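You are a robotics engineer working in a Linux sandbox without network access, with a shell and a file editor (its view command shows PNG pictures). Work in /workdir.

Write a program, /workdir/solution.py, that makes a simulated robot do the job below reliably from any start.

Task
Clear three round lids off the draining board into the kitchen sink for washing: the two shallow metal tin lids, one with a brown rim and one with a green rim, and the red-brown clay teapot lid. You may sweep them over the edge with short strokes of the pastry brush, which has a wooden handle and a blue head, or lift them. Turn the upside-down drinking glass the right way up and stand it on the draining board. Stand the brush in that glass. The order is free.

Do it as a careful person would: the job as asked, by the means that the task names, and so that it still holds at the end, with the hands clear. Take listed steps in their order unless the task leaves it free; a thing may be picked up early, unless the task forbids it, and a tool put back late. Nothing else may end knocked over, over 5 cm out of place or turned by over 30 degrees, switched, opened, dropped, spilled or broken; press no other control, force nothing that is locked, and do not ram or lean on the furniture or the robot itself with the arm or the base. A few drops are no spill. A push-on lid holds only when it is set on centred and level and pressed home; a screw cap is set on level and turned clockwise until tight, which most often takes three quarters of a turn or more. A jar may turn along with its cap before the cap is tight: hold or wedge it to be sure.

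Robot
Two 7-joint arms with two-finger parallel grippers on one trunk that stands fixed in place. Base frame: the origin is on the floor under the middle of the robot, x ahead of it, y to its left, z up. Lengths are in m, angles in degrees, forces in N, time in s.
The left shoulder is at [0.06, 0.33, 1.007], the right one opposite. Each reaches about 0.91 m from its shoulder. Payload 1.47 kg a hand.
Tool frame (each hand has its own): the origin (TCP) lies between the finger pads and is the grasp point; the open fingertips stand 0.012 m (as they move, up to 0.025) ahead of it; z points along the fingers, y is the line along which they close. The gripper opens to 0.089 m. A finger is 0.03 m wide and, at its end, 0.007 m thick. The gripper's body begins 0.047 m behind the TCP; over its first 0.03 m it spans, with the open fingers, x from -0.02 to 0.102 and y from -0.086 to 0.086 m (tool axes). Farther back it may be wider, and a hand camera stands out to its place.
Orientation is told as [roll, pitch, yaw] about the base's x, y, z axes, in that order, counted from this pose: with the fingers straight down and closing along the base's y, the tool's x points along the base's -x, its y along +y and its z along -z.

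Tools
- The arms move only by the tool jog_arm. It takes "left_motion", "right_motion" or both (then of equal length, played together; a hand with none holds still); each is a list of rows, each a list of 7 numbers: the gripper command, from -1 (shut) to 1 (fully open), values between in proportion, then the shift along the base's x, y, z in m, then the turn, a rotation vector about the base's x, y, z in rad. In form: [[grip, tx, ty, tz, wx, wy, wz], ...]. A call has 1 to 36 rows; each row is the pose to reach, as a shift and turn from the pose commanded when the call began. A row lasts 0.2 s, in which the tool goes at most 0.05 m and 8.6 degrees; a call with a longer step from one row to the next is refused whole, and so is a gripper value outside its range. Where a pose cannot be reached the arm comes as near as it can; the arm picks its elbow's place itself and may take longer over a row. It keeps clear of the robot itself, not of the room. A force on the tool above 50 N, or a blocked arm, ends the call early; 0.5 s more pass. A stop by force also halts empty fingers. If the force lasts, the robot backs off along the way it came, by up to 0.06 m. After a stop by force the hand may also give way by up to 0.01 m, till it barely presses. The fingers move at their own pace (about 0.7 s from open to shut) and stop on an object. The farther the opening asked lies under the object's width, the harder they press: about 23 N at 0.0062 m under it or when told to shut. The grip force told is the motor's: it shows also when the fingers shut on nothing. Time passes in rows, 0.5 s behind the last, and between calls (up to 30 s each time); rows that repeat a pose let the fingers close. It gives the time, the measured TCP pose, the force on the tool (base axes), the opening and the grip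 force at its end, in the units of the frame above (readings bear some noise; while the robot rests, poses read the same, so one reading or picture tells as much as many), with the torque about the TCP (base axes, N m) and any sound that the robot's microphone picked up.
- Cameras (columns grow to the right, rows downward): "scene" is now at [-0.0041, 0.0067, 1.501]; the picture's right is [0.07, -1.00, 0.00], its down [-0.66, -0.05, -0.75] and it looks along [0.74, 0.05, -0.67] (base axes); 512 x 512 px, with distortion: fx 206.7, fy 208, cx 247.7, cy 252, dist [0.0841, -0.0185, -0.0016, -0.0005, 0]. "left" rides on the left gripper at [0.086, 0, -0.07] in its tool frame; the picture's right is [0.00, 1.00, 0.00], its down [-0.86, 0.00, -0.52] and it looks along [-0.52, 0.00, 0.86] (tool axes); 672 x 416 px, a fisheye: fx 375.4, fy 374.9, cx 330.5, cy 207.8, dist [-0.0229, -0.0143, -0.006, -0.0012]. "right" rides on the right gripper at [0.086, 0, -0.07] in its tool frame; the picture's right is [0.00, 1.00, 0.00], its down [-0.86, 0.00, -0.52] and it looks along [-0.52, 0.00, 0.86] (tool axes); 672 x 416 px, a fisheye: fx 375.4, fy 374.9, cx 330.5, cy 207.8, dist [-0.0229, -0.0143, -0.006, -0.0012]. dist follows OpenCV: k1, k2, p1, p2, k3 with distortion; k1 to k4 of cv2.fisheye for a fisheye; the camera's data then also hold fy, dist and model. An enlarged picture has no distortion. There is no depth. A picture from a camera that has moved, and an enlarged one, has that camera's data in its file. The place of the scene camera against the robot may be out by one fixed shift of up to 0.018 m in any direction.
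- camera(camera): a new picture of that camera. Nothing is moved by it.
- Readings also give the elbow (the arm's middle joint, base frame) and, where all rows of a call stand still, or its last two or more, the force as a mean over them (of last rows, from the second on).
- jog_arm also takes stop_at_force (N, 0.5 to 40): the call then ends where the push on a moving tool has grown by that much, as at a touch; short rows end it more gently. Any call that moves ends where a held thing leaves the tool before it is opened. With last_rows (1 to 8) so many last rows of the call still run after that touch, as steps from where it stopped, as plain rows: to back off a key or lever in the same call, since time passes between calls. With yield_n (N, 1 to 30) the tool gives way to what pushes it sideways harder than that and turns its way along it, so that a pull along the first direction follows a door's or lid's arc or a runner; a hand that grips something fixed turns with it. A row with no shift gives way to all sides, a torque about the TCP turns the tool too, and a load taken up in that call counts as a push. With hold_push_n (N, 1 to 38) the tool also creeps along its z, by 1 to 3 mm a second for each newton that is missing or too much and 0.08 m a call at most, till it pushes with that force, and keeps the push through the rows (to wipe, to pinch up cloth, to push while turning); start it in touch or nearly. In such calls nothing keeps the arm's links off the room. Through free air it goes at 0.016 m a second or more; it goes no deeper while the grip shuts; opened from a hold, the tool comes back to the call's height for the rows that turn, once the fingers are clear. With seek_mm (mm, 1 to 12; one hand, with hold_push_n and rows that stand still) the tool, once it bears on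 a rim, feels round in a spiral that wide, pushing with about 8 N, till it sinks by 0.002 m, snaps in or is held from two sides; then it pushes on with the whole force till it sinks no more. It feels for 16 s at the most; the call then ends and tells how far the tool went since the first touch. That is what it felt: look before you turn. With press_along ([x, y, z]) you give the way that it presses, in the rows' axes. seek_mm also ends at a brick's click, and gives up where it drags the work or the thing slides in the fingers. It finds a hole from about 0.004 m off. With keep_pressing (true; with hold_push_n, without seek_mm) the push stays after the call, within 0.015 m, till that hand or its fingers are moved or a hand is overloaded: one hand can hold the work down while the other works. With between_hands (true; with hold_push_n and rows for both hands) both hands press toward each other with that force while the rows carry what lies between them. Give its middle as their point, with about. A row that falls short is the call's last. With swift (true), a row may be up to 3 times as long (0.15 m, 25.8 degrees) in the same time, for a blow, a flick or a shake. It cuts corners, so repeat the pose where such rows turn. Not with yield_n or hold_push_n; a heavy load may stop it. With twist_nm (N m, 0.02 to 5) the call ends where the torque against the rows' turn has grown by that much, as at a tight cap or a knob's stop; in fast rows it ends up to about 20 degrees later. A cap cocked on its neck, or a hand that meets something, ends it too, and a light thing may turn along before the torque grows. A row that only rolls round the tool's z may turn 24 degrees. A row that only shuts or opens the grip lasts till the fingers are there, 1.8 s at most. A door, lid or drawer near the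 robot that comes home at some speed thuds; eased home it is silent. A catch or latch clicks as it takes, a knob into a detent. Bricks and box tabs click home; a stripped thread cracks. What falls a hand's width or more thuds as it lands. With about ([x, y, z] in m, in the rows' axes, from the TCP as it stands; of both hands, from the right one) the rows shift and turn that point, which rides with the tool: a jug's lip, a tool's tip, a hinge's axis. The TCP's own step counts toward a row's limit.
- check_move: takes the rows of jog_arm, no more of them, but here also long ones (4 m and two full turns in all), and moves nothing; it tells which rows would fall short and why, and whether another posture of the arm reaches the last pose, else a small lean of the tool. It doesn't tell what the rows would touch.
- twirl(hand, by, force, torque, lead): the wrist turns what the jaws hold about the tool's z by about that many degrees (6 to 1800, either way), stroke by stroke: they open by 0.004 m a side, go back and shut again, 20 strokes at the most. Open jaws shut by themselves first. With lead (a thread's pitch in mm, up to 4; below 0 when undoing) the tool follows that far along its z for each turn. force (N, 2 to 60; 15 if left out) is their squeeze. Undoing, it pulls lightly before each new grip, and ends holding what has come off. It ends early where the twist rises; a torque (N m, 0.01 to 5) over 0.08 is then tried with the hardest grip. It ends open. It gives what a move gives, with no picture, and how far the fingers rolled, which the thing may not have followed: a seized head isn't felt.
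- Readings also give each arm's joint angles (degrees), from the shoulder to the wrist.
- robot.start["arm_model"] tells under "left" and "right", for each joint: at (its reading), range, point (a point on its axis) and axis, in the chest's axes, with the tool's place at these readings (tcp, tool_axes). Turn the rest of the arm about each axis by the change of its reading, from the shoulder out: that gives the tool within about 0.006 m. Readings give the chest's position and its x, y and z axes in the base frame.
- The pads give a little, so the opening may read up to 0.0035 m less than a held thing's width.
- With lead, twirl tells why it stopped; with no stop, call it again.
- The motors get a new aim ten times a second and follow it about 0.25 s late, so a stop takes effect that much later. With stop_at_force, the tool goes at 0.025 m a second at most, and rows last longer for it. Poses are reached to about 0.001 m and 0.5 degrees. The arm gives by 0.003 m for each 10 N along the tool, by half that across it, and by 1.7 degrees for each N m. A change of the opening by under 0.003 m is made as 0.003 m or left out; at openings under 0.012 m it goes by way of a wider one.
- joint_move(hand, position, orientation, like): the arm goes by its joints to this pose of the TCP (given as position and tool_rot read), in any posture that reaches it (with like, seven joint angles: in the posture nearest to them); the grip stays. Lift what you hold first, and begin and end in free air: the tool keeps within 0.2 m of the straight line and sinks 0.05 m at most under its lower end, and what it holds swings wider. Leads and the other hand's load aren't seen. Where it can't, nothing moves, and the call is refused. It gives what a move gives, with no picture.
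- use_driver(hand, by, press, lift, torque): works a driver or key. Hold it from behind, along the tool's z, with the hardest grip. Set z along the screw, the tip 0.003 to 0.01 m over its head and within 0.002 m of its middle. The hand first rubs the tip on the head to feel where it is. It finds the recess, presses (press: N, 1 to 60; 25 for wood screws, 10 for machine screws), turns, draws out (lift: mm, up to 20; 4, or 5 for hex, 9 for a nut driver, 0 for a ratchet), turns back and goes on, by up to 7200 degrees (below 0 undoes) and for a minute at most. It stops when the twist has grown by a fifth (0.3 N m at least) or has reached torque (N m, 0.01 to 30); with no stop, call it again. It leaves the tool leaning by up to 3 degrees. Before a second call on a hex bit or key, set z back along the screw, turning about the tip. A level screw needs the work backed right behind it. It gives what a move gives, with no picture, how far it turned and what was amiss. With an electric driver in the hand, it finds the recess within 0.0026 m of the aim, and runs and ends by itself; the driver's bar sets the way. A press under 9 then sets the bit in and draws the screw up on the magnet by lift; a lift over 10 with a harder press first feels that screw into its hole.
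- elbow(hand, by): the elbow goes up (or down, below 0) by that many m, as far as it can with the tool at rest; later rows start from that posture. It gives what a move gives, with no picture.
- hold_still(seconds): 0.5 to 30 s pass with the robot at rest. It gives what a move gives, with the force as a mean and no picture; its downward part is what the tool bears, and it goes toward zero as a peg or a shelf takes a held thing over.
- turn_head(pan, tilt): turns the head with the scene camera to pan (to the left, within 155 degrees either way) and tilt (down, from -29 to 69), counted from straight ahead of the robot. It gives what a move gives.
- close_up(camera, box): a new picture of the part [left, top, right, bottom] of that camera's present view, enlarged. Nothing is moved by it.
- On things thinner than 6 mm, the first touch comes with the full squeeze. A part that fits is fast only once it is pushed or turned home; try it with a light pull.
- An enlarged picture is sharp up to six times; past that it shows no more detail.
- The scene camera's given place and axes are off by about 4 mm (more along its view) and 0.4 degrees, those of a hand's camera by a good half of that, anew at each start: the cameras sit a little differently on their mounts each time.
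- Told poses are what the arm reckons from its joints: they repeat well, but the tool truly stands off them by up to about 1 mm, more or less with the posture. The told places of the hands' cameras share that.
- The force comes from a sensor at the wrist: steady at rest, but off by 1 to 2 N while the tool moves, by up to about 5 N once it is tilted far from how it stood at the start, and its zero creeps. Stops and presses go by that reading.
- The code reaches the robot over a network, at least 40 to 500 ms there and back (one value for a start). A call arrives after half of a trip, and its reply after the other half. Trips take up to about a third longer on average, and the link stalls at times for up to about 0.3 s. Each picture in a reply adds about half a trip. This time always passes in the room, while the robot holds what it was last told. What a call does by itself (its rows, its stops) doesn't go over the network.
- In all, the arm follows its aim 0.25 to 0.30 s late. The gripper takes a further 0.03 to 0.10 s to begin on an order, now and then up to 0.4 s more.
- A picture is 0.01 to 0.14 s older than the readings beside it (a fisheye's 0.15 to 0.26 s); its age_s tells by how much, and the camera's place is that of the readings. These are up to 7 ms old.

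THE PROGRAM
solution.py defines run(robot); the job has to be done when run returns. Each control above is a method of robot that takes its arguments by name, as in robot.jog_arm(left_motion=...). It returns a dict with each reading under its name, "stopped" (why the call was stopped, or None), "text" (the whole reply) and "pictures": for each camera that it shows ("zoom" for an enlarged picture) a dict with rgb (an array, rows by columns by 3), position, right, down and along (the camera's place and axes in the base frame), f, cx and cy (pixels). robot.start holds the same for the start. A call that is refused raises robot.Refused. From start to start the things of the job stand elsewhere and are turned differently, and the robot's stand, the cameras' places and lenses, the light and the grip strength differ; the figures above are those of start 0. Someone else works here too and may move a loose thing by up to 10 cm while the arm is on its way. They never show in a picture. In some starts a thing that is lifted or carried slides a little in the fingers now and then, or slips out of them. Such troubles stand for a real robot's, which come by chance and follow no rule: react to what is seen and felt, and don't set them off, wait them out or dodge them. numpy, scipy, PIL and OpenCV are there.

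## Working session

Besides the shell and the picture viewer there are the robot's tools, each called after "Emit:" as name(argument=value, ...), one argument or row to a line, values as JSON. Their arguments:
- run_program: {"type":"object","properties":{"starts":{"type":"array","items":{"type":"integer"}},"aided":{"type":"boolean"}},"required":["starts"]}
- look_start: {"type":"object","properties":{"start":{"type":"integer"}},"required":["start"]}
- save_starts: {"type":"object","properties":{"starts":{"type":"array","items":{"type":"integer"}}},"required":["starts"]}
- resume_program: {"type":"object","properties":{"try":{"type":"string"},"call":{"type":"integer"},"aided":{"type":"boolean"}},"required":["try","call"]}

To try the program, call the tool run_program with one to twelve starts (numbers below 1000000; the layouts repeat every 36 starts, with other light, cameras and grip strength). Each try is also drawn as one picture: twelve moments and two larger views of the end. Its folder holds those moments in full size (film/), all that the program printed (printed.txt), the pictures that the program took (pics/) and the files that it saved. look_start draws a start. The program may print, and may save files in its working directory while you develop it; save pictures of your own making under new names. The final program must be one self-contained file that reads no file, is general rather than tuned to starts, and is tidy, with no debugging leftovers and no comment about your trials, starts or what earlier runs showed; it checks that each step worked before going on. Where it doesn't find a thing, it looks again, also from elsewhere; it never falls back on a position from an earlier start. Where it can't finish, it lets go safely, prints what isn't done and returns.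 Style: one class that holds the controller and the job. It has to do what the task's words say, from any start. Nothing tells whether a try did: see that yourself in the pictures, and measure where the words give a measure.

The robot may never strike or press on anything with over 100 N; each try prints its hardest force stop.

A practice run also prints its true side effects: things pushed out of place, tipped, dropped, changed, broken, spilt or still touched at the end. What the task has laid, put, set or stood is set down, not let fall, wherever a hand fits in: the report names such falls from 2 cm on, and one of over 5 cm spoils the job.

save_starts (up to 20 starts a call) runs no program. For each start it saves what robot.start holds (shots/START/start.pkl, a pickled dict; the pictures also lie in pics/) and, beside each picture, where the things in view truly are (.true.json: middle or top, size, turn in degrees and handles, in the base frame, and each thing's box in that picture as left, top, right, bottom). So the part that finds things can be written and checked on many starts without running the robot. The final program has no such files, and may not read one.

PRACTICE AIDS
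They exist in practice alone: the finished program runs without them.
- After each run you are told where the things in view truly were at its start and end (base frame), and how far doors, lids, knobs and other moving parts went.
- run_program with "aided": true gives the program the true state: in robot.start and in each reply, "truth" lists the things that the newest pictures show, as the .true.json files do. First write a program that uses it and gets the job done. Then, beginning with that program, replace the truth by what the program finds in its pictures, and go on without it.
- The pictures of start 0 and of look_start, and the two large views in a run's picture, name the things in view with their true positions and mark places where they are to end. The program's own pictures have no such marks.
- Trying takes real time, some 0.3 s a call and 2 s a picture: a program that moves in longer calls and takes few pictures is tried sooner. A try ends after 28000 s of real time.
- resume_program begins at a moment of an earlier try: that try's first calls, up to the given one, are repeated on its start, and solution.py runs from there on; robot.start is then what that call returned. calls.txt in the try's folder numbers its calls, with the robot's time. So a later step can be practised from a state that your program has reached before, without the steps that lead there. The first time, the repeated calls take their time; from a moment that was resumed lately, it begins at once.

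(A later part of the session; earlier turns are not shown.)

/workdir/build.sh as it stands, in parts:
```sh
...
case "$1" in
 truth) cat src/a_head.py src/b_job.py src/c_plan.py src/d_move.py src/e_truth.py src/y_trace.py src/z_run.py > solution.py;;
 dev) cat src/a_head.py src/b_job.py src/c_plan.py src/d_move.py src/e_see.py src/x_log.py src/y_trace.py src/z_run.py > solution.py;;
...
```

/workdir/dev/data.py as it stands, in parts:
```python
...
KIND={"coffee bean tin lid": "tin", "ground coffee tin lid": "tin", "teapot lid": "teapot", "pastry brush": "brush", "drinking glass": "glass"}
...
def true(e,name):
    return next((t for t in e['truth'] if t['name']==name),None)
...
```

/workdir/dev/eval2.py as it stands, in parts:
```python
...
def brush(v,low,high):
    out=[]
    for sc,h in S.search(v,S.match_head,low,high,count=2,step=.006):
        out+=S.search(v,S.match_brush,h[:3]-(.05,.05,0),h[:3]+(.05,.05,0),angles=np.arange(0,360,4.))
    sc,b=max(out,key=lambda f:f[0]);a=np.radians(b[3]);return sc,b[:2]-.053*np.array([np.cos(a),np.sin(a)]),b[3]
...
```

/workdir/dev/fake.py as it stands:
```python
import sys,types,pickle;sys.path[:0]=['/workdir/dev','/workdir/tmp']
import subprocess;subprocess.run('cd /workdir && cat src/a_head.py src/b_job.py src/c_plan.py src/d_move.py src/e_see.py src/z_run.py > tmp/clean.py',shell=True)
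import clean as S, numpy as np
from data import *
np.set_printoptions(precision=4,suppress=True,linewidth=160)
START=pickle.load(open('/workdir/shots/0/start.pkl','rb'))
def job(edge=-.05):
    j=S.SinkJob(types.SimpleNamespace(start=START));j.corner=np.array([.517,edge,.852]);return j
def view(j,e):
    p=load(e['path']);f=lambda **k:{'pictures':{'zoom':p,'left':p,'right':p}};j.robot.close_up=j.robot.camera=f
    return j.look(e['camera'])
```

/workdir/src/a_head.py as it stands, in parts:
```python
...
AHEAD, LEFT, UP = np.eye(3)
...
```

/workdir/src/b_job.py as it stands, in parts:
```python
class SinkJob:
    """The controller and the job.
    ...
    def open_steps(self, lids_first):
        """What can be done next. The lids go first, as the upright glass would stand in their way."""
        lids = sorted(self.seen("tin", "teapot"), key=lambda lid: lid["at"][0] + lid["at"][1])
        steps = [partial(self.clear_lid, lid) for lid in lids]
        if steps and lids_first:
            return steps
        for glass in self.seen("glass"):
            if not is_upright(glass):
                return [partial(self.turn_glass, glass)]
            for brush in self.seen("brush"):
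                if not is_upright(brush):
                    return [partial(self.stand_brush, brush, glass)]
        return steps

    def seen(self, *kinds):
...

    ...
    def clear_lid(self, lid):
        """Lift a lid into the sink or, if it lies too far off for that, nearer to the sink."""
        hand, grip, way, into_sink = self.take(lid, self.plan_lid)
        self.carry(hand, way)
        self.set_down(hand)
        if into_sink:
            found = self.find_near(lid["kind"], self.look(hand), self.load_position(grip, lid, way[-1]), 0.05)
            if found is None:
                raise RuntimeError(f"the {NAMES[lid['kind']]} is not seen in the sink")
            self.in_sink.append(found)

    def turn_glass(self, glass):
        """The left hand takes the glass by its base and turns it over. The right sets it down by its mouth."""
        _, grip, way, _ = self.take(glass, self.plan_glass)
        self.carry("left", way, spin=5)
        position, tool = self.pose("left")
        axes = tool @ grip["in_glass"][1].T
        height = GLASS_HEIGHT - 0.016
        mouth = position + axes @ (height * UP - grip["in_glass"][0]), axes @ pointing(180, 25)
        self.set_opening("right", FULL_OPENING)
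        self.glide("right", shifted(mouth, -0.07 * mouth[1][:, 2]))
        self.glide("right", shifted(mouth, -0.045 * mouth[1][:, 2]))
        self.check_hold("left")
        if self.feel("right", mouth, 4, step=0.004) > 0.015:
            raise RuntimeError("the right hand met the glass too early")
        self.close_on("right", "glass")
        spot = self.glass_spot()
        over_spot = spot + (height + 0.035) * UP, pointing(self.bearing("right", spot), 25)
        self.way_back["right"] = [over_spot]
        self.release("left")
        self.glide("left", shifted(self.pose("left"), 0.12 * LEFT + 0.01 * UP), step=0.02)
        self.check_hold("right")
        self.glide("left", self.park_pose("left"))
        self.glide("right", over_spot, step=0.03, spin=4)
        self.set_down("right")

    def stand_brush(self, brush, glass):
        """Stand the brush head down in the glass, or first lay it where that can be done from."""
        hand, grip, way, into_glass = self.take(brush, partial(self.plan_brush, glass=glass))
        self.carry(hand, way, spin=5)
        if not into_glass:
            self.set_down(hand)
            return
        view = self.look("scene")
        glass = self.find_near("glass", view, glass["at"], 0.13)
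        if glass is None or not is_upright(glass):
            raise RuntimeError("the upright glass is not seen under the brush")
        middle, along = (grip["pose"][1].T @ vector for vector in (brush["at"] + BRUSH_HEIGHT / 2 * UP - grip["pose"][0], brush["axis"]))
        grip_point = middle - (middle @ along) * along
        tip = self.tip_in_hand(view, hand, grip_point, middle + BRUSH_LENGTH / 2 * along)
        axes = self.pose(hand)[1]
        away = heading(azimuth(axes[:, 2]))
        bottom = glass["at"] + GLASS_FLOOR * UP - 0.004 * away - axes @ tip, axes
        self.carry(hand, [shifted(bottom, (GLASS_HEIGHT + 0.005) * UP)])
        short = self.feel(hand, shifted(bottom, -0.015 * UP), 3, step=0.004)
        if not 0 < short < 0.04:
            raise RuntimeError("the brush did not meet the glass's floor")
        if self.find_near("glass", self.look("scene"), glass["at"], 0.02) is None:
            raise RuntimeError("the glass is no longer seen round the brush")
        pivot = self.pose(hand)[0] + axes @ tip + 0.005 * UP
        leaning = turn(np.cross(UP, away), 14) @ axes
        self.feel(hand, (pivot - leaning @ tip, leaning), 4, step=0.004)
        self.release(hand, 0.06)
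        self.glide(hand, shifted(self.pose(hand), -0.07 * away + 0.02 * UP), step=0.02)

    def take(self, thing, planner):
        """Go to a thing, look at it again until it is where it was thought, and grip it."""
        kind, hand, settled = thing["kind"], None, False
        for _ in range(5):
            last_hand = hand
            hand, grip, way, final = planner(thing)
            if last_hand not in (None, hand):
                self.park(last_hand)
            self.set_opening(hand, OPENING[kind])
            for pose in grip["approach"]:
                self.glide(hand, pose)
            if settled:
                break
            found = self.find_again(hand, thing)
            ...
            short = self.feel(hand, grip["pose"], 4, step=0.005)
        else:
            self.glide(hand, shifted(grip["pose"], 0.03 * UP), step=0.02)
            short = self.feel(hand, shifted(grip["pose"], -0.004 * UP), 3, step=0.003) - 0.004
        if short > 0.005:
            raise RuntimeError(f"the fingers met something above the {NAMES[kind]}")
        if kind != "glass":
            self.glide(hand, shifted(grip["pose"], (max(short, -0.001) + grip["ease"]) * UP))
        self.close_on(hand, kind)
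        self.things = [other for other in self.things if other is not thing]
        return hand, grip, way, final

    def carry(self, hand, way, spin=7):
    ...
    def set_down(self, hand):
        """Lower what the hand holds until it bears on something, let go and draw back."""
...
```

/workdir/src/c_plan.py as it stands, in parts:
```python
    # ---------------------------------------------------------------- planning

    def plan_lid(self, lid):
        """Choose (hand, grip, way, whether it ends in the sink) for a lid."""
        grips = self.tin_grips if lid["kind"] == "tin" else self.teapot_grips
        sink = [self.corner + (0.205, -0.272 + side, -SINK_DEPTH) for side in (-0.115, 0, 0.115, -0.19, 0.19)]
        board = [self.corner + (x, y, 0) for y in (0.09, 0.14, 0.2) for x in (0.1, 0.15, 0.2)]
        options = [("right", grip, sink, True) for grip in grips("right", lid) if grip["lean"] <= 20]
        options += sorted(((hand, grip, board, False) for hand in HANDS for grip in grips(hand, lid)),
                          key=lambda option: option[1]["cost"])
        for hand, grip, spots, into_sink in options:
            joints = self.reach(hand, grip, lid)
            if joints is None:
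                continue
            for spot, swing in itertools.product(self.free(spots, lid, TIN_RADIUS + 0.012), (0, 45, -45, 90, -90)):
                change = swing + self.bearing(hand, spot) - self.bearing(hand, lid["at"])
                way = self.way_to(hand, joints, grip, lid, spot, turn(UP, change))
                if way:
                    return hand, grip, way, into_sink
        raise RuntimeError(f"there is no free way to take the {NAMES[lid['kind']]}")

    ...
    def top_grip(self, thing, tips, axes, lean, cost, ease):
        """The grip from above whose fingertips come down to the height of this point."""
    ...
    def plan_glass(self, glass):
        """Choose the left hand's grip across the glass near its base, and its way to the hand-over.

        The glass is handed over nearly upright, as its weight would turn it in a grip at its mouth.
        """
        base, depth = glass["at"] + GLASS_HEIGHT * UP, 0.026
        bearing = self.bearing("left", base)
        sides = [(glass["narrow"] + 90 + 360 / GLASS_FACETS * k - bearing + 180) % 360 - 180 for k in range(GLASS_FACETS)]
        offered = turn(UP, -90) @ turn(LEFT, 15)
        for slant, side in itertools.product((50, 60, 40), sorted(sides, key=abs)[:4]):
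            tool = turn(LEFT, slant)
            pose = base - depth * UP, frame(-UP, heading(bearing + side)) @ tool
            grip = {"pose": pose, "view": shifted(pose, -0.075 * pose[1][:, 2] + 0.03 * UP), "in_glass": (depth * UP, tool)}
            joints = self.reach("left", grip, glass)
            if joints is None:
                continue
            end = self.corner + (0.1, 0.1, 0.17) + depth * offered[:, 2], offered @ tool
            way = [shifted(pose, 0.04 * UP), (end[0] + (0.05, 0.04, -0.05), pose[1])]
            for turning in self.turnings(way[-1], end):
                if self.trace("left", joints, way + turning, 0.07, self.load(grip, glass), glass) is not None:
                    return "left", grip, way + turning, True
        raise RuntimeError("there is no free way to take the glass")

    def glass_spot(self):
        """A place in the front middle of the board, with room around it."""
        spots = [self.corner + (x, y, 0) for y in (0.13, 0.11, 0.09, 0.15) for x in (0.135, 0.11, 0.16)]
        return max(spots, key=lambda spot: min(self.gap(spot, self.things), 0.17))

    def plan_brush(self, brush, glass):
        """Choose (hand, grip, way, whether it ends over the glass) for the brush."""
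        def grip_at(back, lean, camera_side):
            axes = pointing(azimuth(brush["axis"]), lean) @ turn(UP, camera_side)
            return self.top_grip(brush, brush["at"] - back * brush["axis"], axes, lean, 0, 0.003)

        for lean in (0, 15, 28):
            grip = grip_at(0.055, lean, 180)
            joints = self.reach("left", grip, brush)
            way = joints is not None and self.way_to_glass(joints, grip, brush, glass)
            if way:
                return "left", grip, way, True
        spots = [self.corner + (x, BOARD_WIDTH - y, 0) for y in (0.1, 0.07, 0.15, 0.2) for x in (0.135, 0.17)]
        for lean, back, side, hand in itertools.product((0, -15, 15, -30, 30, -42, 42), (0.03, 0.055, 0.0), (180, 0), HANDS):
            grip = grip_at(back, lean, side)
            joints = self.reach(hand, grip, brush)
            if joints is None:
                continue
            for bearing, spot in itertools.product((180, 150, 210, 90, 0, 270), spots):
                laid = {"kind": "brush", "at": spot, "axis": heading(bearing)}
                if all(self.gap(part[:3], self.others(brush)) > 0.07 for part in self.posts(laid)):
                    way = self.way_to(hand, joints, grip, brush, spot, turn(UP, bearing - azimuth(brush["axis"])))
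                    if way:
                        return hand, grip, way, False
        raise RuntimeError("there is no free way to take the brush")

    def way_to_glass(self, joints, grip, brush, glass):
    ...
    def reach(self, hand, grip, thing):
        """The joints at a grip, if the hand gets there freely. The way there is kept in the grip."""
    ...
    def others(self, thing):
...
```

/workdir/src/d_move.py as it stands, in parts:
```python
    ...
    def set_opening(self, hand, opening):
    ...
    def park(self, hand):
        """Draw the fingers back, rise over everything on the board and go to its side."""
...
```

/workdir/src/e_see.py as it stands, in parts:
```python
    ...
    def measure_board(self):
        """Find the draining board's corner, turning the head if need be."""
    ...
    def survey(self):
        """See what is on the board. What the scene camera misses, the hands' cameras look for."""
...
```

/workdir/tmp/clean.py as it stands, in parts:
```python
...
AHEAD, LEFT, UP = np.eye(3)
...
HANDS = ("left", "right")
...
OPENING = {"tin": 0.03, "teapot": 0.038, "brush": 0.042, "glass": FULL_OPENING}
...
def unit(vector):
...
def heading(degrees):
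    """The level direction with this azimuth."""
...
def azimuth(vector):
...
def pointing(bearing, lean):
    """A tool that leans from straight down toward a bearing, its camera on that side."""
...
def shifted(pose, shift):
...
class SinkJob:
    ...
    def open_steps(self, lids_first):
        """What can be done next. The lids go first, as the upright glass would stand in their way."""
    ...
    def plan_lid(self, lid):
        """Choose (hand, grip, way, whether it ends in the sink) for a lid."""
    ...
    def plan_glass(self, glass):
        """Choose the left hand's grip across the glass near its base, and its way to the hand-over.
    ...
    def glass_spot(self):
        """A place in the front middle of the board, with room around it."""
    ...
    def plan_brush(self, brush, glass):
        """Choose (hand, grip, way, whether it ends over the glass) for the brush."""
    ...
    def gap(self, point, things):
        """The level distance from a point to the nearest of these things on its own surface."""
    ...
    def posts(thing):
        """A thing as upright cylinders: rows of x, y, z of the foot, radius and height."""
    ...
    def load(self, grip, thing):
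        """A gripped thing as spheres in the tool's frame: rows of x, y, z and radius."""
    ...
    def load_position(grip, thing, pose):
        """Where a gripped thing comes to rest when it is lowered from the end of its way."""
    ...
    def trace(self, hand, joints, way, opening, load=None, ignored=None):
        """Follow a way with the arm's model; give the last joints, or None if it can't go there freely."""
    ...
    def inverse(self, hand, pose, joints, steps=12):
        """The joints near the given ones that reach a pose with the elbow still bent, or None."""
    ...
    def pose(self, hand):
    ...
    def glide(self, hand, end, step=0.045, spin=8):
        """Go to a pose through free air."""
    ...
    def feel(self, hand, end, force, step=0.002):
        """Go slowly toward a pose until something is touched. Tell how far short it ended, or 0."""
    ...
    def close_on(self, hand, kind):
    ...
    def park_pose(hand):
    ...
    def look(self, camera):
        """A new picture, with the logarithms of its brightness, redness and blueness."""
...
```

View /workdir/tmp/m.png

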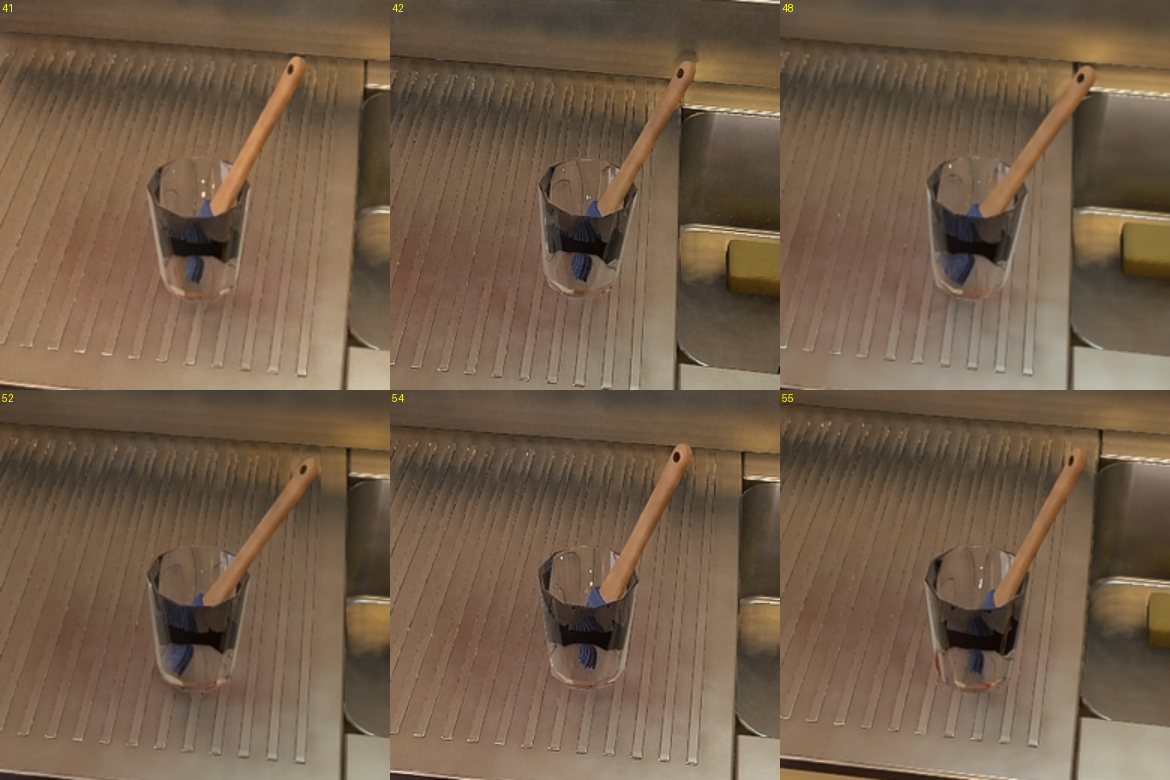

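```bash
cd /workdir && cat > dev/moves.py <<'EOF'
import re,sys,glob,ast,numpy as np
for f in sorted(sum((glob.glob(f'/workdir/runs/{p}/trace.txt') for p in sys.argv[1:]),[])):
    last=None;out=[];t=0;n={}
    for line in open(f):
        m=re.match(r'\s+([\d.]+) [lr] n',line)
        if m:t=float(m[1])
        if line.startswith('Starting'):out.append(f'{t:.0f}s '+re.sub(r'.*look: ','',line.strip())[:75].replace('did not get there (stopped in',''))
        m=re.match(r'plan_\w+ (\w+) \[(.*?)\] (\w+) lean (\S+) final (\w+)',line)
        if m:
            p=np.array(m[2].split(),float)
            if last and last[0]==m[1] and last[2] and np.linalg.norm(p-last[1])>.02:out.append(f'{t:.0f}s {m[1]} jumped {last[1][:2].round(2)}->{p[:2].round(2)}')
            last=[m[1],p,True]
        if 'scene teapot' in line and last:last[2]=False
        m=re.match(r'\s+see \d+ (left|right) (\w+) \[\]',line)
        if m and last and last[2]:out.append(f'{t:.0f}s no {m[2]} in {m[1]}')
    print(f.split('/')[-2],f'{t:.0f}s','|',' | '.join(out))
EOF
python dev/moves.py '016*'
```

```text
016_start41 345s | 42s the right hand  row 19 (right hand): the held  | 84s the left hand  row 8 (left hand): the held thi | 165s the right hand missed the teapot lid.
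016_start42 327s | 31s the right hand missed the tin lid. | 120s no tin in right
016_start48 294s | 
016_start49 307s | 72s the right hand  row 3 (right hand): the held t
016_start50 364s | 80s the right hand  row 3 (right hand): the held t
016_start51 291s | 
016_start52 266s | 
016_start53 346s | 183s no glass in left | 187s the glass is no longer where it was.
016_start54 257s | 
016_start55 287s | 
016_start56 308s | 112s the left hand missed the teapot lid.
016_start93 304s | 32s the right hand missed the tin lid.
```

```bash
cd /workdir && for s in 41 42 56 93 53; do echo == $s; grep -v "^  *[0-9.]* [lr] n" runs/016_start$s/trace.txt | grep -E -B3 -A5 "missed|no longer" | grep -E "tin \[\(|teapot \[\(|glass \[|missed|longer" | cut -c1-130; done
```

```text
== 41
   see 13 right teapot [([0.651, 0.082, 0.852], [0.0], 0.82)]
Starting again from a new look: the right hand missed the teapot lid.
   see 14 scene teapot [([0.595, 0.116, 0.852], [0.0], 0.73)]
   see 14 scene glass [([0.833, 0.257, 0.852], [-0.0, -0.0, -1.0], 0.71)]
== 42
   see 5 right tin [([0.567, -0.006, 0.852], [0.0], 0.45)]
Starting again from a new look: the right hand missed the tin lid.
   see 6 scene teapot [([0.683, 0.01, 0.852], [0.0], 0.69)]
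   see 6 scene tin [([0.562, 0.152, 0.852], [0.0], 0.91), ([0.6, 0.041, 0.852], [0.0], 0.68)]
   see 6 scene glass [([0.835, 0.206, 0.852], [-0.0, -0.0, -1.0], 0.74)]
== 56
   see 11 left teapot [([0.688, 0.172, 0.852], [0.0], 0.69)]
Starting again from a new look: the left hand missed the teapot lid.
   see 12 scene teapot [([0.73, 0.207, 0.852], [0.0], 0.55)]
   see 12 scene glass [([0.834, 0.21, 0.852], [-0.0, -0.0, -1.0], 0.68)]
== 93
   see 5 right tin [([0.59, 0.052, 0.852], [0.0], 0.88)]
Starting again from a new look: the right hand missed the tin lid.
   see 6 scene teapot [([0.714, 0.035, 0.852], [0.0], 0.69)]
   see 6 scene tin [([0.639, 0.094, 0.852], [0.0], 0.85), ([0.661, 0.211, 0.852], [0.0], 0.78)]
   see 6 scene glass [([0.831, 0.261, 0.852], [-0.0, -0.0, -1.0], 0.69)]
== 53
plan_glass glass [0.8361 0.2111 0.852 ] left lean None final True napp 1 nway 3 0.0s
   see 16 left glass []
   see 17 scene glass []
Starting again from a new look: the glass is no longer where it was.
   see 18 scene glass [([0.923, 0.158, 0.852], [-0.0, -0.0, -1.0], 0.77)]
plan_glass glass [0.9231 0.1582 0.852 ] left lean None final True napp 1 nway 3 0.1s
```

```bash
cd /workdir && nproc; ls shots | tr '\n' ' '; cat > dev/mc.py <<'EOF'
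import os;os.environ['OMP_NUM_THREADS']='1';os.environ['OPENBLAS_NUM_THREADS']='1'
from fake import *
import json,time,copy,multiprocessing as mp
from scipy.spatial.transform import Rotation
def layout(s):
    T={t['name']:t for c in ('scene','left','right') for t in json.load(open(f'/workdir/shots/{s}/pics/000_{c}.true.json'))['things']}
    j=job(T['kitchen sink']['centre'][1]+.27)
    for h in S.HANDS:
        p,R=j.park_pose(h);q=j.inverse(h,(p,R),np.radians([-20,-20,0,110,0,80,-20]),steps=40)
        j.readings.update({h+'_position':p,h+'_tool_rot':Rotation.from_matrix(R@S.FINGERS_DOWN).as_euler('xyz',degrees=True),h+'_joint angles':np.degrees(q)})
    for n,k in KIND.items():
        t=T[n];th={'kind':k,'at':np.array([*t['centre'][:2],.852])}
        if k=='brush': th['axis']=S.heading(t['yaw'])
        if k=='glass': th['axis']=-S.UP;th['narrow']=0
        j.things.append(th)
    return j
def play(s,which,ang,dist):
    j=layout(s);target=j.things[which];done=False;log=[];fails=0
    for _ in range(30):
        steps=j.open_steps(fails<6)
        if not steps: return 'ok',log
        if fails>=12: return 'FAIL',log
        st=steps[fails//2%len(steps)];th=st.args[0]
        if th is target and not done:
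            done=True;th['at']=th['at']+dist*S.heading(ang)
            for p in j.posts(th):
                d=p[:2]-j.corner[:2]
                if not(p[3]*.5<d[0]<S.BOARD_DEPTH-p[3] and p[3]*.5<d[1]<S.BOARD_WIDTH) or j.gap(p[:3],[t for t in j.things if t is not th])<p[3]: return 'skip',log
        try:
            if th['kind'] in('tin','teapot'):
                h,g,w,f=j.plan_lid(th);th['at']=j.load_position(g,th,w[-1])
                if f: j.things=[t for t in j.things if t is not th];j.in_sink.append(th)
            elif th['kind']=='glass':
                h,g,w,f=j.plan_glass(th);j.things=[t for t in j.things if t is not th];th.update(at=j.glass_spot(),axis=S.UP);j.things.append(th)
            else:
                h,g,w,f=j.plan_brush(th,st.args[1])
                if f: th.update(axis=S.UP,at=st.args[1]['at'])
                else: th['axis']=w[-1][1]@g['pose'][1].T@th['axis'];th['at']=j.load_position(g,th,w[-1])
            log.append(th['kind'][:2]+h[0]+str(int(f)));fails=0
        except RuntimeError as e:
            log.append(f"{th['kind']}@{(th['at']-j.corner)[:2].round(2)}"+(f"{S.azimuth(th['axis']):.0f}" if th['kind']=='brush' else '')+f' e{j.corner[1]:.2f}');fails+=2
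    return 'LOOP',log
def one(a):
    t=time.time();r=play(*a);return a,r,time.time()-t
if __name__=='__main__':
    rng=np.random.default_rng(int(sys.argv[1]));starts=[s for s in os.listdir('/workdir/shots') if s.isdigit()]
    args=[(rng.choice(starts),int(rng.integers(5)),int(rng.integers(360)),round(rng.uniform(.05,.1),3)) for _ in range(int(sys.argv[2]))]
    from collections import Counter;C=Counter()
    with mp.Pool() as P:
        for a,(r,log),t in P.imap_unordered(one,args):
            C[r]+=1
            if r in('FAIL','LOOP') or t>40: print(a,r,list(dict.fromkeys(log)),'%.0fs'%t,flush=True)
    print(C)
EOF
cd dev && timeout 550 python mc.py 0 300
```

```text
2
0 1 10 11 12 13 14 15 16 17 18 19 2 20 21 22 23 3 4 5 6 7 8 9 (np.str_('19'), 3, 275, 0.072) FAIL ['tir1', 'tel0', 'ter1', 'gll1', 'brush@[0.23 0.18]81 e0.00'] 0s
(np.str_('6'), 3, 14, 0.087) FAIL ['tir1', 'ter1', 'gll1', 'brush@[0.23 0.27]81 e-0.05'] 0s
(np.str_('15'), 3, 345, 0.068) FAIL ['tir1', 'ter1', 'gll1', 'brush@[0.26 0.29]-105 e-0.05'] 0s
(np.str_('8'), 3, 8, 0.075) FAIL ['tir1', 'ter1', 'gll1', 'brush@[0.28 0.28]77 e-0.05'] 0s
Counter({'ok': 185, 'skip': 111, 'FAIL': 4})
```

```bash
cd /workdir && python - <<'EOF'
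p='src/b_job.py';s=open(p).read()
def rep(a,b,n=1):
    global s
    assert s.count(a)>=1,a
    s=s.replace(a,b)
rep('''        hand, grip, way, into_sink = self.take(lid, self.plan_lid)
        self.carry(hand, way)
        self.set_down(hand)
        if into_sink:
''','''        hand, grip, way, aim = self.go_to(lid, self.plan_lid)
        self.close_on(hand, lid["kind"])
        self.carry(hand, way)
        self.set_down(hand)
        if aim == "sink":
''')
rep('''        _, grip, way, _ = self.take(glass, self.plan_glass)
''','''        _, grip, way, _ = self.go_to(glass, self.plan_glass)
        self.close_on("left", "glass")
''')
rep('self.glass_spot()','self.glass_spot(glass)')
old=s[s.index('    def stand_brush'):s.index('        view = self.look("scene")\n        glass = self.find_near')]
rep(old,'''    def move_brush(self, brush, glass):
        """Stand the brush in the glass or, if that can't be done from where it lies, bring it to a better place."""
        hand, grip, way, aim = self.go_to(brush, partial(self.plan_brush, glass=glass))
        if aim == "pull":
            self.feel(hand, way[0], 6, step=0.005)
            self.glide(hand, shifted(self.pose(hand), 0.05 * UP + 0.015 * AHEAD), step=0.02)
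            return
        self.close_on(hand, "brush")
        self.carry(hand, way, spin=5)
        if aim == "glass":
            self.stand_brush(hand, grip, brush, glass)
        else:
            self.set_down(hand)

    def stand_brush(self, hand, grip, brush, glass):
        """Lower the hanging brush to the glass's floor, lean it toward the rim and let go."""
''')
rep('partial(self.stand_brush, brush, glass)','partial(self.move_brush, brush, glass)')
rep('''    def take(self, thing, planner):
        """Go to a thing, look at it again until it is where it was thought, and grip it."""''','''    def go_to(self, thing, planner):
        """Go to a thing, look at it again until it is where it was thought, and lower the open fingers to it."""''')
rep('hand, grip, way, final = planner(thing)','hand, grip, way, aim = planner(thing)')
rep('''        self.close_on(hand, kind)
        self.things = [other for other in self.things if other is not thing]
        return hand, grip, way, final
''','''        return hand, grip, way, aim
''')
open(p,'w').write(s)

p='src/c_plan.py';s=open(p).read()
rep('''    # ---------------------------------------------------------------- planning
''','''    # ---------------------------------------------------------------- planning
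    # A plan is (hand, grip, way, aim): the poses of the way lead from the grip to what the aim names.
''')
rep('"""Choose (hand, grip, way, whether it ends in the sink) for a lid."""','"""A plan that takes a lid into the sink or, failing that, to a spot on the board beside it."""')
rep('("right", grip, sink, True)','("right", grip, sink, "sink")')
rep('(hand, grip, board, False)','(hand, grip, board, "board")')
rep('for hand, grip, spots, into_sink in options','for hand, grip, spots, aim in options')
rep('return hand, grip, way, into_sink','return hand, grip, way, aim')
rep('"""Choose the left hand\'s grip across the glass near its base, and its way to the hand-over.','"""A plan for the left hand to grip the glass across its base and bring it to the hand-over.')
rep('return "left", grip, way + turning, True','return "left", grip, way + turning, "hand-over"')
rep('def glass_spot(self):','def glass_spot(self, glass):')
rep('min(self.gap(spot, self.things), 0.17)','min(self.gap(spot, self.others(glass)), 0.17)')
rep('"""Choose (hand, grip, way, whether it ends over the glass) for the brush."""','"""A plan that takes the brush over the glass or, failing that, to the board\'s front."""')
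rep('return "left", grip, way, True','return "left", grip, way, "glass"')
rep('''                laid = {"kind": "brush", "at": spot, "axis": heading(bearing)}
                if all(self.gap(part[:3], self.others(brush)) > 0.07 for part in self.posts(laid)):
''','''                if self.room_for(brush, spot, heading(bearing)) > 0.07:
''')
rep('''                        return hand, grip, way, False
        raise RuntimeError("there is no free way to take the brush")
''','''                        return hand, grip, way, "board"
        return self.plan_pull(brush)

    def plan_pull(self, brush):
        """A plan to set the fingertips down behind a brush that lies too far off for a grip, and draw it nearer."""
        across = heading(azimuth(brush["axis"]) % 180 - 90)
        for pull, hand, lean in itertools.product((0.1, 0.06, 0.035), HANDS, (20, 32, 45)):
            grip = self.top_grip(brush, brush["at"] + 0.045 * across, pointing(azimuth(across), lean), lean, 0, 0.003)
            way = [shifted(grip["pose"], 0.003 * UP - (pull + 0.015) * across)]
            if self.room_for(brush, brush["at"] - pull * across, brush["axis"]) > 0.025:
                joints = self.reach(hand, grip, brush)
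                if joints is not None and self.trace(hand, joints, way, OPENING["brush"], None, brush) is not None:
                    return hand, grip, way, "pull"
        raise RuntimeError("there is no free way to take the brush")

    def room_for(self, brush, spot, axis):
        """How far the brush's middle line would be from the other things if it lay at a spot."""
        return min(self.gap(part[:3], self.others(brush)) for part in self.posts(dict(brush, at=spot, axis=axis)))
''')
open(p,'w').write(s)

p='dev/mc.py';s=open(p).read()
rep("if f: j.things=[t","if f=='sink': j.things=[t")
rep("j.glass_spot()","j.glass_spot(th)")
rep("if f: th.update(axis=S.UP,at=st.args[1]['at'])","if f=='glass': th.update(axis=S.UP,at=st.args[1]['at'])\n                elif f=='pull': d=(w[0][0]-g['pose'][0])*(1,1,0);th['at']=th['at']+d-.015*S.unit(d)")
rep("str(int(f))","f[0]")
rep("int(rng.integers(5))","int(rng.choice(eval(sys.argv[3])))")
rep("if r in('FAIL','LOOP') or t>40","if r in('FAIL','LOOP') or t>40 or (r=='ok' and any(l.endswith('p') for l in log))")
rep("rng.choice(starts)","int(rng.choice(starts))")
open(p,'w').write(s)
EOF
cd dev && timeout 570 python mc.py 0 700 '[3]'
```

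```text
(8, 3, 310, 0.077) ok ['tirs', 'ters', 'gllh', 'brlp', 'brlb', 'brlg'] 0s
(15, 3, 315, 0.053) ok ['tirs', 'ters', 'gllh', 'brlp', 'brlg'] 1s
(8, 3, 3, 0.068) ok ['tirs', 'ters', 'gllh', 'brlp', 'brlg'] 0s
(8, 3, 28, 0.083) ok ['tirs', 'ters', 'gllh', 'brlp', 'brlg'] 0s
(19, 3, 353, 0.079) ok ['tirs', 'telb', 'ters', 'gllh', 'brlp', 'brlb', 'brlg'] 0s
(6, 3, 2, 0.089) ok ['tirs', 'ters', 'gllh', 'brlp', 'brlb', 'brlg'] 1s
(19, 3, 65, 0.098) ok ['tirs', 'telb', 'ters', 'gllh', 'brlp', 'brlg'] 0s
(19, 3, 328, 0.074) ok ['tirs', 'telb', 'ters', 'gllh', 'brlp', 'brlb', 'brlg'] 0s
(19, 3, 358, 0.068) ok ['tirs', 'telb', 'ters', 'gllh', 'brlp', 'brlb', 'brlg'] 1s
(6, 3, 4, 0.086) ok ['tirs', 'ters', 'gllh', 'brlp', 'brlb', 'brlg'] 1s
(19, 3, 351, 0.055) ok ['tirs', 'telb', 'ters', 'gllh', 'brlp', 'brlb', 'brlg'] 1s
(6, 3, 24, 0.089) ok ['tirs', 'ters', 'gllh', 'brlp', 'brlg'] 1s
(19, 3, 323, 0.098) ok ['tirs', 'telb', 'ters', 'gllh', 'brlp', 'brlb', 'brlg'] 1s
(19, 3, 46, 0.068) ok ['tirs', 'telb', 'ters', 'gllh', 'brlp', 'brlg'] 0s
(15, 3, 342, 0.052) ok ['tirs', 'ters', 'gllh', 'brlp', 'brlg'] 1s
(19, 3, 23, 0.051) ok ['tirs', 'telb', 'ters', 'gllh', 'brlp', 'brlb', 'brlg'] 1s
(19, 3, 53, 0.054) ok ['tirs', 'telb', 'ters', 'gllh', 'brlp', 'brlg'] 0s
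(15, 3, 320, 0.076) ok ['tirs', 'ters', 'gllh', 'brlp', 'brlg'] 0s
(15, 3, 298, 0.076) ok ['tirs', 'ters', 'gllh', 'brlp', 'brlg'] 0s
(8, 3, 44, 0.081) ok ['tirs', 'ters', 'gllh', 'brlp', 'brlg'] 0s
(6, 3, 328, 0.097) FAIL ['tirs', 'ters', 'gllh', 'brush@[0.23 0.2 ]81 e-0.05'] 2s
(8, 3, 352, 0.071) ok ['tirs', 'ters', 'gllh', 'brlp', 'brlb', 'brlg'] 0s
(8, 3, 32, 0.096) ok ['tirs', 'ters', 'gllh', 'brlp', 'brlg'] 0s
(15, 3, 357, 0.051) ok ['tirs', 'ters', 'gllh', 'brlp', 'brlg'] 1s
(19, 3, 319, 0.094) ok ['tirs', 'telb', 'ters', 'gllh', 'brlp', 'brlb', 'brlg'] 0s
(8, 3, 25, 0.092) ok ['tirs', 'ters', 'gllh', 'brlp', 'brlg'] 0s
(19, 3, 315, 0.075) ok ['tirs', 'telb', 'ters', 'gllh', 'brlp', 'brlb', 'brlg'] 1s
(19, 3, 311, 0.076) ok ['tirs', 'telb', 'ters', 'gllh', 'brlp', 'brlb', 'brlg'] 0s
(8, 3, 298, 0.07) ok ['tirs', 'ters', 'gllh', 'brlp', 'brlb', 'brlg'] 0s
(19, 3, 42, 0.091) ok ['tirs', 'telb', 'ters', 'gllh', 'brlp', 'brlg'] 0s
(19, 3, 331, 0.095) ok ['tirs', 'telb', 'ters', 'gllh', 'brlp', 'brlb', 'brlg'] 1s
(15, 3, 22, 0.077) ok ['tirs', 'ters', 'gllh', 'brlp', 'brlg'] 0s
(8, 3, 294, 0.062) ok ['tirs', 'ters', 'gllh', 'brlp', 'brlb', 'brlg'] 1s
(8, 3, 337, 0.07) ok ['tirs', 'ters', 'gllh', 'brlp', 'brlb', 'brlg'] 0s
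(8, 3, 5, 0.057) ok ['tirs', 'ters', 'gllh', 'brlp', 'brlb', 'brlg'] 0s
Counter({'ok': 371, 'skip': 328, 'FAIL': 1})
```

```bash
cd /workdir && sed -i 's/(0.03, 0.055, 0.0), (180, 0)/(0.03, 0.055, 0.0, -0.025), (180, 0)/' src/c_plan.py && cat src/z_diag.py; grep -n "plan_brush\|calibrate" runs/016_start55/trace.txt | head -5; grep -n "close_up" runs/016_start55/calls.txt | cut -c1-150 | tail -8
```

```text
def run(robot):
    j = SinkJob(robot); j.corner = np.array([0.517, 0, 0.852])
    r = robot.camera(camera="left"); robot.close_up(camera="left", box=[200, 100, 460, 360])
    at = np.array([0.83, 0.255, 0.852])
    print(j.find("glass", j.look("left"), at, (0.03, 0.03)))
    for side in (0, 18, -18, 9):
        pose = at + 0.074 * UP, frame(-UP, heading(side)) @ turn(LEFT, 50)
        j.glide("left", shifted(pose, -0.075 * pose[1][:, 2]))
        j.glide("left", pose, step=0.01)
        j.set_opening("left", 0.0)
        r = robot.camera(camera="left")
        print(side, j.readings["left_gripper_width"], [(t["centre"], t["yaw"], t["tilt"]) for t in r["truth"] if "glass" in t["name"]])
        j.set_opening("left", FULL_OPENING)
        j.back_off("left", 0.075)
9:   calibrate None () [ 0.0013  0.0045 -0.0022] [0.5192 0.0005 0.852 ]
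134:plan_brush brush [0.7394 0.2515 0.852 ] left lean 0 final False napp 1 nway 3 0.2s
138:plan_brush brush [0.7401 0.2455 0.852 ] left lean 0 final False napp 1 nway 3 0.1s
156:plan_brush brush [0.6604 0.329  0.852 ] left lean 0 final True napp 1 nway 5 0.0s
159:plan_brush brush [0.6524 0.3295 0.852 ] left lean 0 final True napp 1 nway 5 0.0s
48:48 83.7 s close_up
66:66 113.2 s close_up
85:85 145.4 s close_up
111:111 214.7 s close_up
129:129 248.3 s close_up
142:142 272.9 s close_up
145:145 280.1 s close_up
151:151 289.8 s close_up
```

```bash
cd /workdir && cat > src/z_diag.py <<'EOF'


def run(robot):
    j = SinkJob(robot)
    j.measure_board(); j.scene_error = np.array([0.0013, 0.0045, -0.0022]); j.corner = np.array([0.5192, 0.0005, 0.852])
    j.in_sink = [{"kind": k, "at": np.array([0.72, y, 0.683])} for k, y in (("tin", -0.385), ("tin", -0.27), ("teapot", -0.156))]
    j.survey()
    brush = j.seen("brush")[0]
    j.set_opening("left", 0.042)
    g = j.top_grip(brush, brush["at"] - 0.035 * AHEAD + 0.01 * LEFT + 0.003 * UP, pointing(0, 38), 38, 0, 0)
    j.glide("left", g["view"]); j.glide("left", g["pose"], step=0.01); j.glide("left", shifted(g["pose"], 0.13 * AHEAD), step=0.008)
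    j.glide("left", shifted(j.pose("left"), 0.06 * UP - 0.04 * AHEAD)); j.park("left")
    j.measure_board = j.calibrate = lambda: None
    j.run()
EOF
cat src/a_head.py src/b_job.py src/c_plan.py src/d_move.py src/e_see.py src/x_log.py src/y_trace.py src/z_diag.py > solution.py
```

```text
(no output)
```

Emit:
resume_program(
  try="016_start55",
  call=110,
)

```text
start 55: the program ran to its end; ended at 334 s after 68 calls; force stops 0; side effects: none; picture: runs/017_start55/film.png
truly, at the start (base frame, m): coffee bean tin lid middle [0.617, 0.061, 0.858], turned 142.0 degrees; kitchen sink middle [0.775, -0.27, 0.746], turned -90.0 degrees; ground coffee tin lid middle [0.558, 0.201, 0.858], turned 104.0 degrees; teapot lid middle [0.732, 0.068, 0.867], turned -2.0 degrees; drinking glass middle [0.83, 0.255, 0.902], turned -90.0 degrees; draining board top [0.66, 0.13, 0.852], turned -90.0 degrees; pastry brush middle [0.739, 0.248, 0.858], turned 81.0 degrees
truly, at the end (base frame, m): coffee bean tin lid middle [0.725, -0.385, 0.689], turned 107.0 degrees; kitchen sink middle [0.775, -0.27, 0.746], turned -90.0 degrees; ground coffee tin lid middle [0.721, -0.27, 0.689], turned 27.0 degrees; teapot lid middle [0.723, -0.156, 0.698], turned -26.0 degrees; drinking glass middle [0.627, 0.088, 0.902], turned -58.0 degrees; draining board top [0.66, 0.13, 0.852], turned -90.0 degrees; pastry brush middle [0.639, 0.055, 0.962], turned 108.0 degrees; microwave door middle [0.631, -0.822, 1.046], turned to 0.0 degrees (shut 0.0, open 95.0); gas stove knob middle [0.59, 0.512, 0.736], turned to 0.0 degrees (shut 0.0, open 150.0)
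truly, parts that move: gas stove knob turns from 0 (shut) to 150 (open) degrees: 0 at the start, 0 to 0 on the way, 0 at the end; microwave door turns from 0 (shut) to 95 (open) degrees: 0 at the start, 0 to 0 on the way, 0 at the end; sink unit cutlery drawer slides from 0 (shut) to 389 (open) mm: 0 at the start, 0 to 0 on the way, 0 at the end; cold water tap turns from 0 (shut) to 120 (open) degrees: 0 at the start, 0 to 0 on the way, 0 at the end; sink unit cupboard right door turns from 0 (shut) to 100 (open) degrees: 0 at the start, 0 to 0 on the way, 0 at the end; sink unit cupboard left door turns from 0 (shut) to 100 (open) degrees: 0 at the start, 0 to 0 on the way, 0 at the end; gas cock turns from 0 (shut) to 90 (open) degrees: 0 at the start, 0 to 0 on the way, 0 at the end
Done: the lids are in the sink and the brush stands in the upright glass.
```

```bash
cd /workdir && grep -v "teapot \[\]\|tin \[\]" runs/017_start55/trace.txt | cut -c1-165 | head -42
```

```text
   see 2 scene glass [([0.628, 0.088, 0.852], [0.0, 0.0, 1.0], 0.92)]
   see 2 scene brush [([0.739, 0.252, 0.852], [0.2, 0.98, 0.0], 0.6)]
   218.5 l n2 [0.4299, 0.4598, 1.1303] [-0.2, 9.8, -179.7] F[0.4, 0.1, 0.1] T[-0.02, 0.05, -0.01] w0.0417 q[20, -28, -30, 115, -13, 80, -7]   
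   221.8 l n13 [0.6896, 0.2609, 0.9473] [0.2, 38.1, -179.9] F[0.3, -0.1, -0.3] T[0.0, 0.0, 0.01] w0.0417 q[28, 15, -22, 120, 2, 8, 7]   
   224.4 l n10 [0.6893, 0.2624, 0.8829] [-0.2, 37.9, 180.0] F[0.3, -0.3, -0.1] T[0.03, 0.03, 0.03] w0.0417 q[24, 22, -17, 122, 5, -1, 6]   
   229.9 l n25 [0.8202, 0.261, 0.8839] [-0.1, 37.9, 180.0] F[-0.7, -0.2, 0.4] T[-0.03, -0.01, -0.01] w0.0417 q[14, 43, -10, 86, 6, 14, 3]   
   231.3 l n3 [0.7802, 0.2607, 0.9437] [-0.1, 38.0, -180.0] F[0.5, -0.2, -0.2] T[0.02, 0.03, 0.02] w0.0417 q[17, 30, -13, 97, 4, 16, 4]   
   232.6 l n3 [0.7431, 0.2615, 0.9906] [-0.2, 37.9, 180.0] F[0.3, -0.3, -0.1] T[0.03, 0.02, 0.04] w0.0417 q[20, 20, -16, 104, 1, 19, 6]   
   233.4 l n1 [0.7434, 0.2614, 0.9919] [-0.2, 38.0, 180.0] F[0.3, -0.2, -0.2] T[0.01, 0.01, 0.03] w0.0417 q[20, 20, -16, 104, 1, 19, 6]   
   234.8 l n3 [0.6939, 0.2665, 1.0511] [0.4, 38.1, -179.6] F[0.6, 0.0, -0.4] T[0.0, 0.04, 0.01] w0.0417 q[24, 7, -18, 111, -4, 24, 10]   
   see 3 scene glass [([0.628, 0.088, 0.852], [0.0, 0.0, 1.0], 0.92)]
   see 3 scene brush [([0.836, 0.249, 0.852], [0.11, 0.99, 0.0], 0.55)]
plan_brush brush [0.8359 0.2493 0.852 ] left lean 32 final pull napp 1 nway 1 0.1s
   243.6 l n18 [0.8682, 0.2457, 0.9445] [0.3, 31.9, 173.9] F[0.6, -0.6, -0.1] T[0.05, 0.05, 0.03] w0.0417 q[3, 54, 6, 53, -6, 42, 2]   
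   see 4 left brush [([0.838, 0.238, 0.852], [0.09, 1.0, 0.0], 0.52)]
plan_brush brush [0.8375 0.238  0.852 ] left lean 32 final pull napp 1 nway 1 0.0s
   245.2 l n1 [0.8692, 0.2347, 0.9454] [-0.3, 31.8, 174.7] F[0.4, -0.3, 0.0] T[0.02, 0.05, 0.02] w0.0417 q[4, 55, 5, 51, -7, 43, 5]   
   246.5 l n3 [0.8699, 0.2354, 0.9109] [0.2, 32.4, 174.9] F[0.1, -0.2, 0.2] T[0.03, 0.01, 0.03] w0.0417 q[4, 56, 5, 55, -7, 37, 5]   
   249.7 l n12 [0.8702, 0.2356, 0.8797] [0.3, 32.0, 175.3] F[0.6, -0.1, 0.4] T[0.0, 0.06, 0.02] w0.0417 q[4, 58, 5, 56, -7, 34, 6] stopped in row 12 (left hand): TOU
   250.5 l n1 [0.8696, 0.2349, 0.8828] [-0.3, 31.9, 175.0] F[0.4, -0.2, -0.3] T[0.02, 0.04, 0.02] w0.0417 q[5, 58, 4, 56, -8, 35, 6]   
   255.7 l n23 [0.7556, 0.2455, 0.8839] [-0.3, 32.1, 175.0] F[2.5, -0.5, 2.6] T[0.03, -0.01, -0.01] w0.0417 q[4, 32, 3, 100, -9, 16, 9]   
   257.1 l n4 [0.7701, 0.2452, 0.9329] [-0.3, 31.9, 175.0] F[0.1, -0.2, -0.4] T[0.02, -0.02, 0.02] w0.0417 q[3, 31, 4, 94, -8, 24, 8]   
   258.2 l n3 [0.7701, 0.2451, 0.9912] [-0.3, 31.9, 175.0] F[0.4, -0.1, -0.3] T[0.01, 0.02, 0.01] w0.0417 q[3, 27, 5, 90, -7, 32, 6]   
   259.6 l n3 [0.7205, 0.2513, 1.052] [-0.3, 32.0, 175.0] F[0.1, -0.1, -0.1] T[0.01, 0.0, 0.01] w0.0417 q[2, 14, 6, 98, -5, 36, 5]   
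   see 5 scene glass [([0.629, 0.088, 0.852], [0.0, 0.0, 1.0], 0.92)]
   see 5 scene brush [([0.744, 0.257, 0.852], [0.07, 1.0, 0.0], 0.59)]
plan_brush brush [0.7437 0.2571 0.852 ] left lean -15 final board napp 1 nway 3 0.3s
   266.8 l n18 [0.7428, 0.2326, 0.9436] [-0.2, 14.6, 85.9] F[0.5, -0.2, 0.0] T[0.01, 0.08, -0.03] w0.0417 q[-1, 52, 10, 46, 7, 82, -90]   
   see 6 left brush [([0.744, 0.248, 0.852], [0.03, 1.0, 0.0], 0.85)]
plan_brush brush [0.7444 0.2484 0.852 ] left lean -15 final board napp 1 nway 3 0.1s
   268.3 l n1 [0.7433, 0.225, 0.9434] [0.1, 15.1, 87.9] F[0.3, -0.3, -0.1] T[0.0, 0.04, -0.01] w0.0417 q[-1, 52, 10, 46, 8, 82, -88]   
   269.5 l n3 [0.7434, 0.2244, 0.9101] [0.0, 15.2, 87.9] F[0.2, -0.2, 0.4] T[0.02, 0.03, -0.02] w0.0417 q[-1, 51, 10, 53, 8, 76, -89]   
   272.6 l n12 [0.7439, 0.2249, 0.8786] [0.1, 14.9, 88.2] F[0.4, -0.2, 0.9] T[0.03, 0.06, -0.03] w0.0417 q[-1, 52, 10, 56, 8, 72, -89] stopped in row 12 (left hand):
   273.4 l n1 [0.7433, 0.2249, 0.8809] [0.1, 14.9, 88.2] F[0.7, -0.3, 0.0] T[0.04, 0.1, -0.03] w0.0417 q[-1, 52, 10, 56, 8, 72, -89]   
   274.8 l n2 [0.7435, 0.2247, 0.8811] [0.0, 14.9, 88.1] F[0.6, -0.2, 0.1] T[0.0, 0.08, -0.03] w0.0165 q[-1, 51, 10, 57, 8, 72, -89]   
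   276.0 l n3 [0.7426, 0.2247, 0.9294] [0.0, 14.9, 88.1] F[0.4, -0.3, -0.4] T[0.02, 0.07, -0.03] w0.0165 q[-1, 51, 10, 50, 7, 79, -88]   
   282.2 l n28 [0.678, 0.3261, 0.9291] [-0.3, 15.3, 179.6] F[0.4, -0.2, -0.3] T[0.01, 0.05, 0.01] w0.0165 q[10, 20, -11, 102, 5, 42, -3]   
   283.2 l n2 [0.6784, 0.327, 0.9038] [0.3, 15.0, -179.7] F[0.4, -0.2, -0.2] T[0.03, 0.06, 0.0] w0.0165 q[10, 22, -10, 104, 6, 40, -4]   
   286.5 l n35 [0.6789, 0.3262, 0.8812] [0.2, 14.9, -179.8] F[0.2, -0.1, 0.4] T[0.02, 0.08, 0.01] w0.0165 q[9, 24, -10, 105, 7, 37, -4] stopped in row 14 (left hand)
   287.7 l n2 [0.6789, 0.3262, 0.8812] [0.2, 14.9, -179.8] F[0.4, -0.1, 0.2] T[0.0, 0.05, 0.0] w0.0417 q[9, 24, -10, 105, 7, 37, -4]   
   289.3 l n5 [0.6783, 0.326, 0.9515] [0.2, 14.9, -179.8] F[0.4, -0.2, -0.2] T[0.01, 0.05, 0.0] w0.0417 q[10, 19, -11, 100, 5, 46, -3]   
   290.3 l n2 [0.6783, 0.3263, 0.9907] [0.2, 14.9, -179.8] F[0.5, -0.2, -0.1] T[0.03, 0.08, 0.0] w0.0417 q[10, 17, -11, 96, 4, 52, -2]   
```

```bash
cd /workdir && python - <<'EOF'
import re,glob,numpy as np
for f in sorted(glob.glob('runs/*/trace.txt')):
    t=0;closed=None;out=[];w0=None
    for line in open(f):
        m=re.match(r'\s+([\d.]+) ([lr]) n(\d+) \[(.*?)\].* w([\d.]+) ',line)
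        if m:
            t=float(m[1]);w=float(m[5]);z=float(m[4].split(',')[2])
            if m[3]=='2' and w0 is not None and w<w0-.004: closed=(t,z,w)
            if 'held thing left' in line: out.append(f'slip {t-closed[0]:.1f}s dz {z-closed[1]:.3f} w {closed[2]}')
            w0=w
    if out:print(f,out)
EOF
grep "held.*glass" runs/015_start41/trace.txt | uniq | head -20
```

```text
runs/008_start8/trace.txt ['slip 1.6s dz 0.047 w 0.0167']
runs/009_start18/trace.txt ['slip 2.2s dz 0.053 w 0.0728']
runs/011_start57/trace.txt ['slip 1.3s dz 0.047 w 0.0175']
runs/015_start41/trace.txt ['slip 1.8s dz 0.046 w 0.0176']
runs/016_start41/trace.txt ['slip 6.3s dz 0.050 w 0.0028', 'slip 3.9s dz 0.046 w 0.0176']
runs/016_start49/trace.txt ['slip 1.4s dz 0.048 w 0.0062']
runs/016_start50/trace.txt ['slip 1.7s dz 0.050 w 0.0029']
        held drinking glass in tool [-0.017  0.001  0.018] tilt 180 grip 27.8
        held drinking glass in tool [-0.017 -0.     0.017] tilt 180 grip 27.6
        held drinking glass in tool [-0.017  0.     0.017] tilt 49 grip 27.9
        held drinking glass in tool [-0.016  0.     0.017] tilt 15 grip 28.1
        held drinking glass in tool [-0.016  0.001  0.016] tilt 15 grip 0.0
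        held drinking glass in tool [-0.016  0.001  0.031] tilt 1 grip 27.7
        held drinking glass in tool [-0.016  0.002  0.03 ] tilt 0 grip 27.6
        held drinking glass in tool [-0.016  0.002  0.03 ] tilt 0 grip 0.0
```

```bash
cd /workdir && python - <<'EOF'
import re,glob,ast,collections,numpy as np
S=collections.defaultdict(list)
for f in glob.glob('runs/01[0-7]*/trace.txt'):
    for line in open(f):
        m=re.match(r'\s+see \d+ (\w+) (\w+) (\[.*\])',line)
        if m:
            for at,ax,sc in ast.literal_eval(m[3]):
                k=m[2]+('-up' if ax==[0,0,1] else '')+('-sink' if at[2]<.8 else '')
                S[(m[1]=='scene',k)].append((sc,f.split('/')[1]))
for k in sorted(S):
    v=sorted(S[k]);print(k,len(v),'median',v[len(v)//2][0],[f'{a} {b[:3]}_{b[9:]}' for a,b in v[:4]])
EOF
```

```text
(False, 'brush') 86 median 0.75 ['0.42 010_23', '0.52 017_55', '0.64 011_59', '0.66 011_58']
(False, 'glass') 43 median 0.79 ['0.56 012_43', '0.56 012_43', '0.57 012_43', '0.57 012_43']
(False, 'teapot') 98 median 0.84 ['0.6 015_42', '0.67 015_41', '0.67 015_41', '0.67 015_42']
(False, 'teapot-sink') 34 median 0.85 ['0.54 015_42', '0.64 012_42', '0.65 016_42', '0.71 011_58']
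(False, 'tin') 187 median 0.7 ['0.37 016_93', '0.39 012_42', '0.39 015_47', '0.41 012_47']
(False, 'tin-sink') 78 median 0.67 ['0.48 012_39', '0.52 010_23', '0.53 012_46', '0.57 012_36']
(True, 'brush') 300 median 0.76 ['0.55 017_55', '0.56 012_37', '0.56 012_37', '0.56 012_37']
(True, 'glass') 217 median 0.72 ['0.65 011_58', '0.65 011_58', '0.66 011_58', '0.66 011_58']
(True, 'glass-up') 167 median 0.9 ['0.81 015_41', '0.81 015_41', '0.81 015_41', '0.81 015_41']
(True, 'teapot') 150 median 0.66 ['0.52 016_50', '0.52 016_50', '0.54 016_50', '0.54 016_50']
(True, 'tin') 246 median 0.92 ['0.68 016_42', '0.7 012_37', '0.71 010_21', '0.73 016_53']
```

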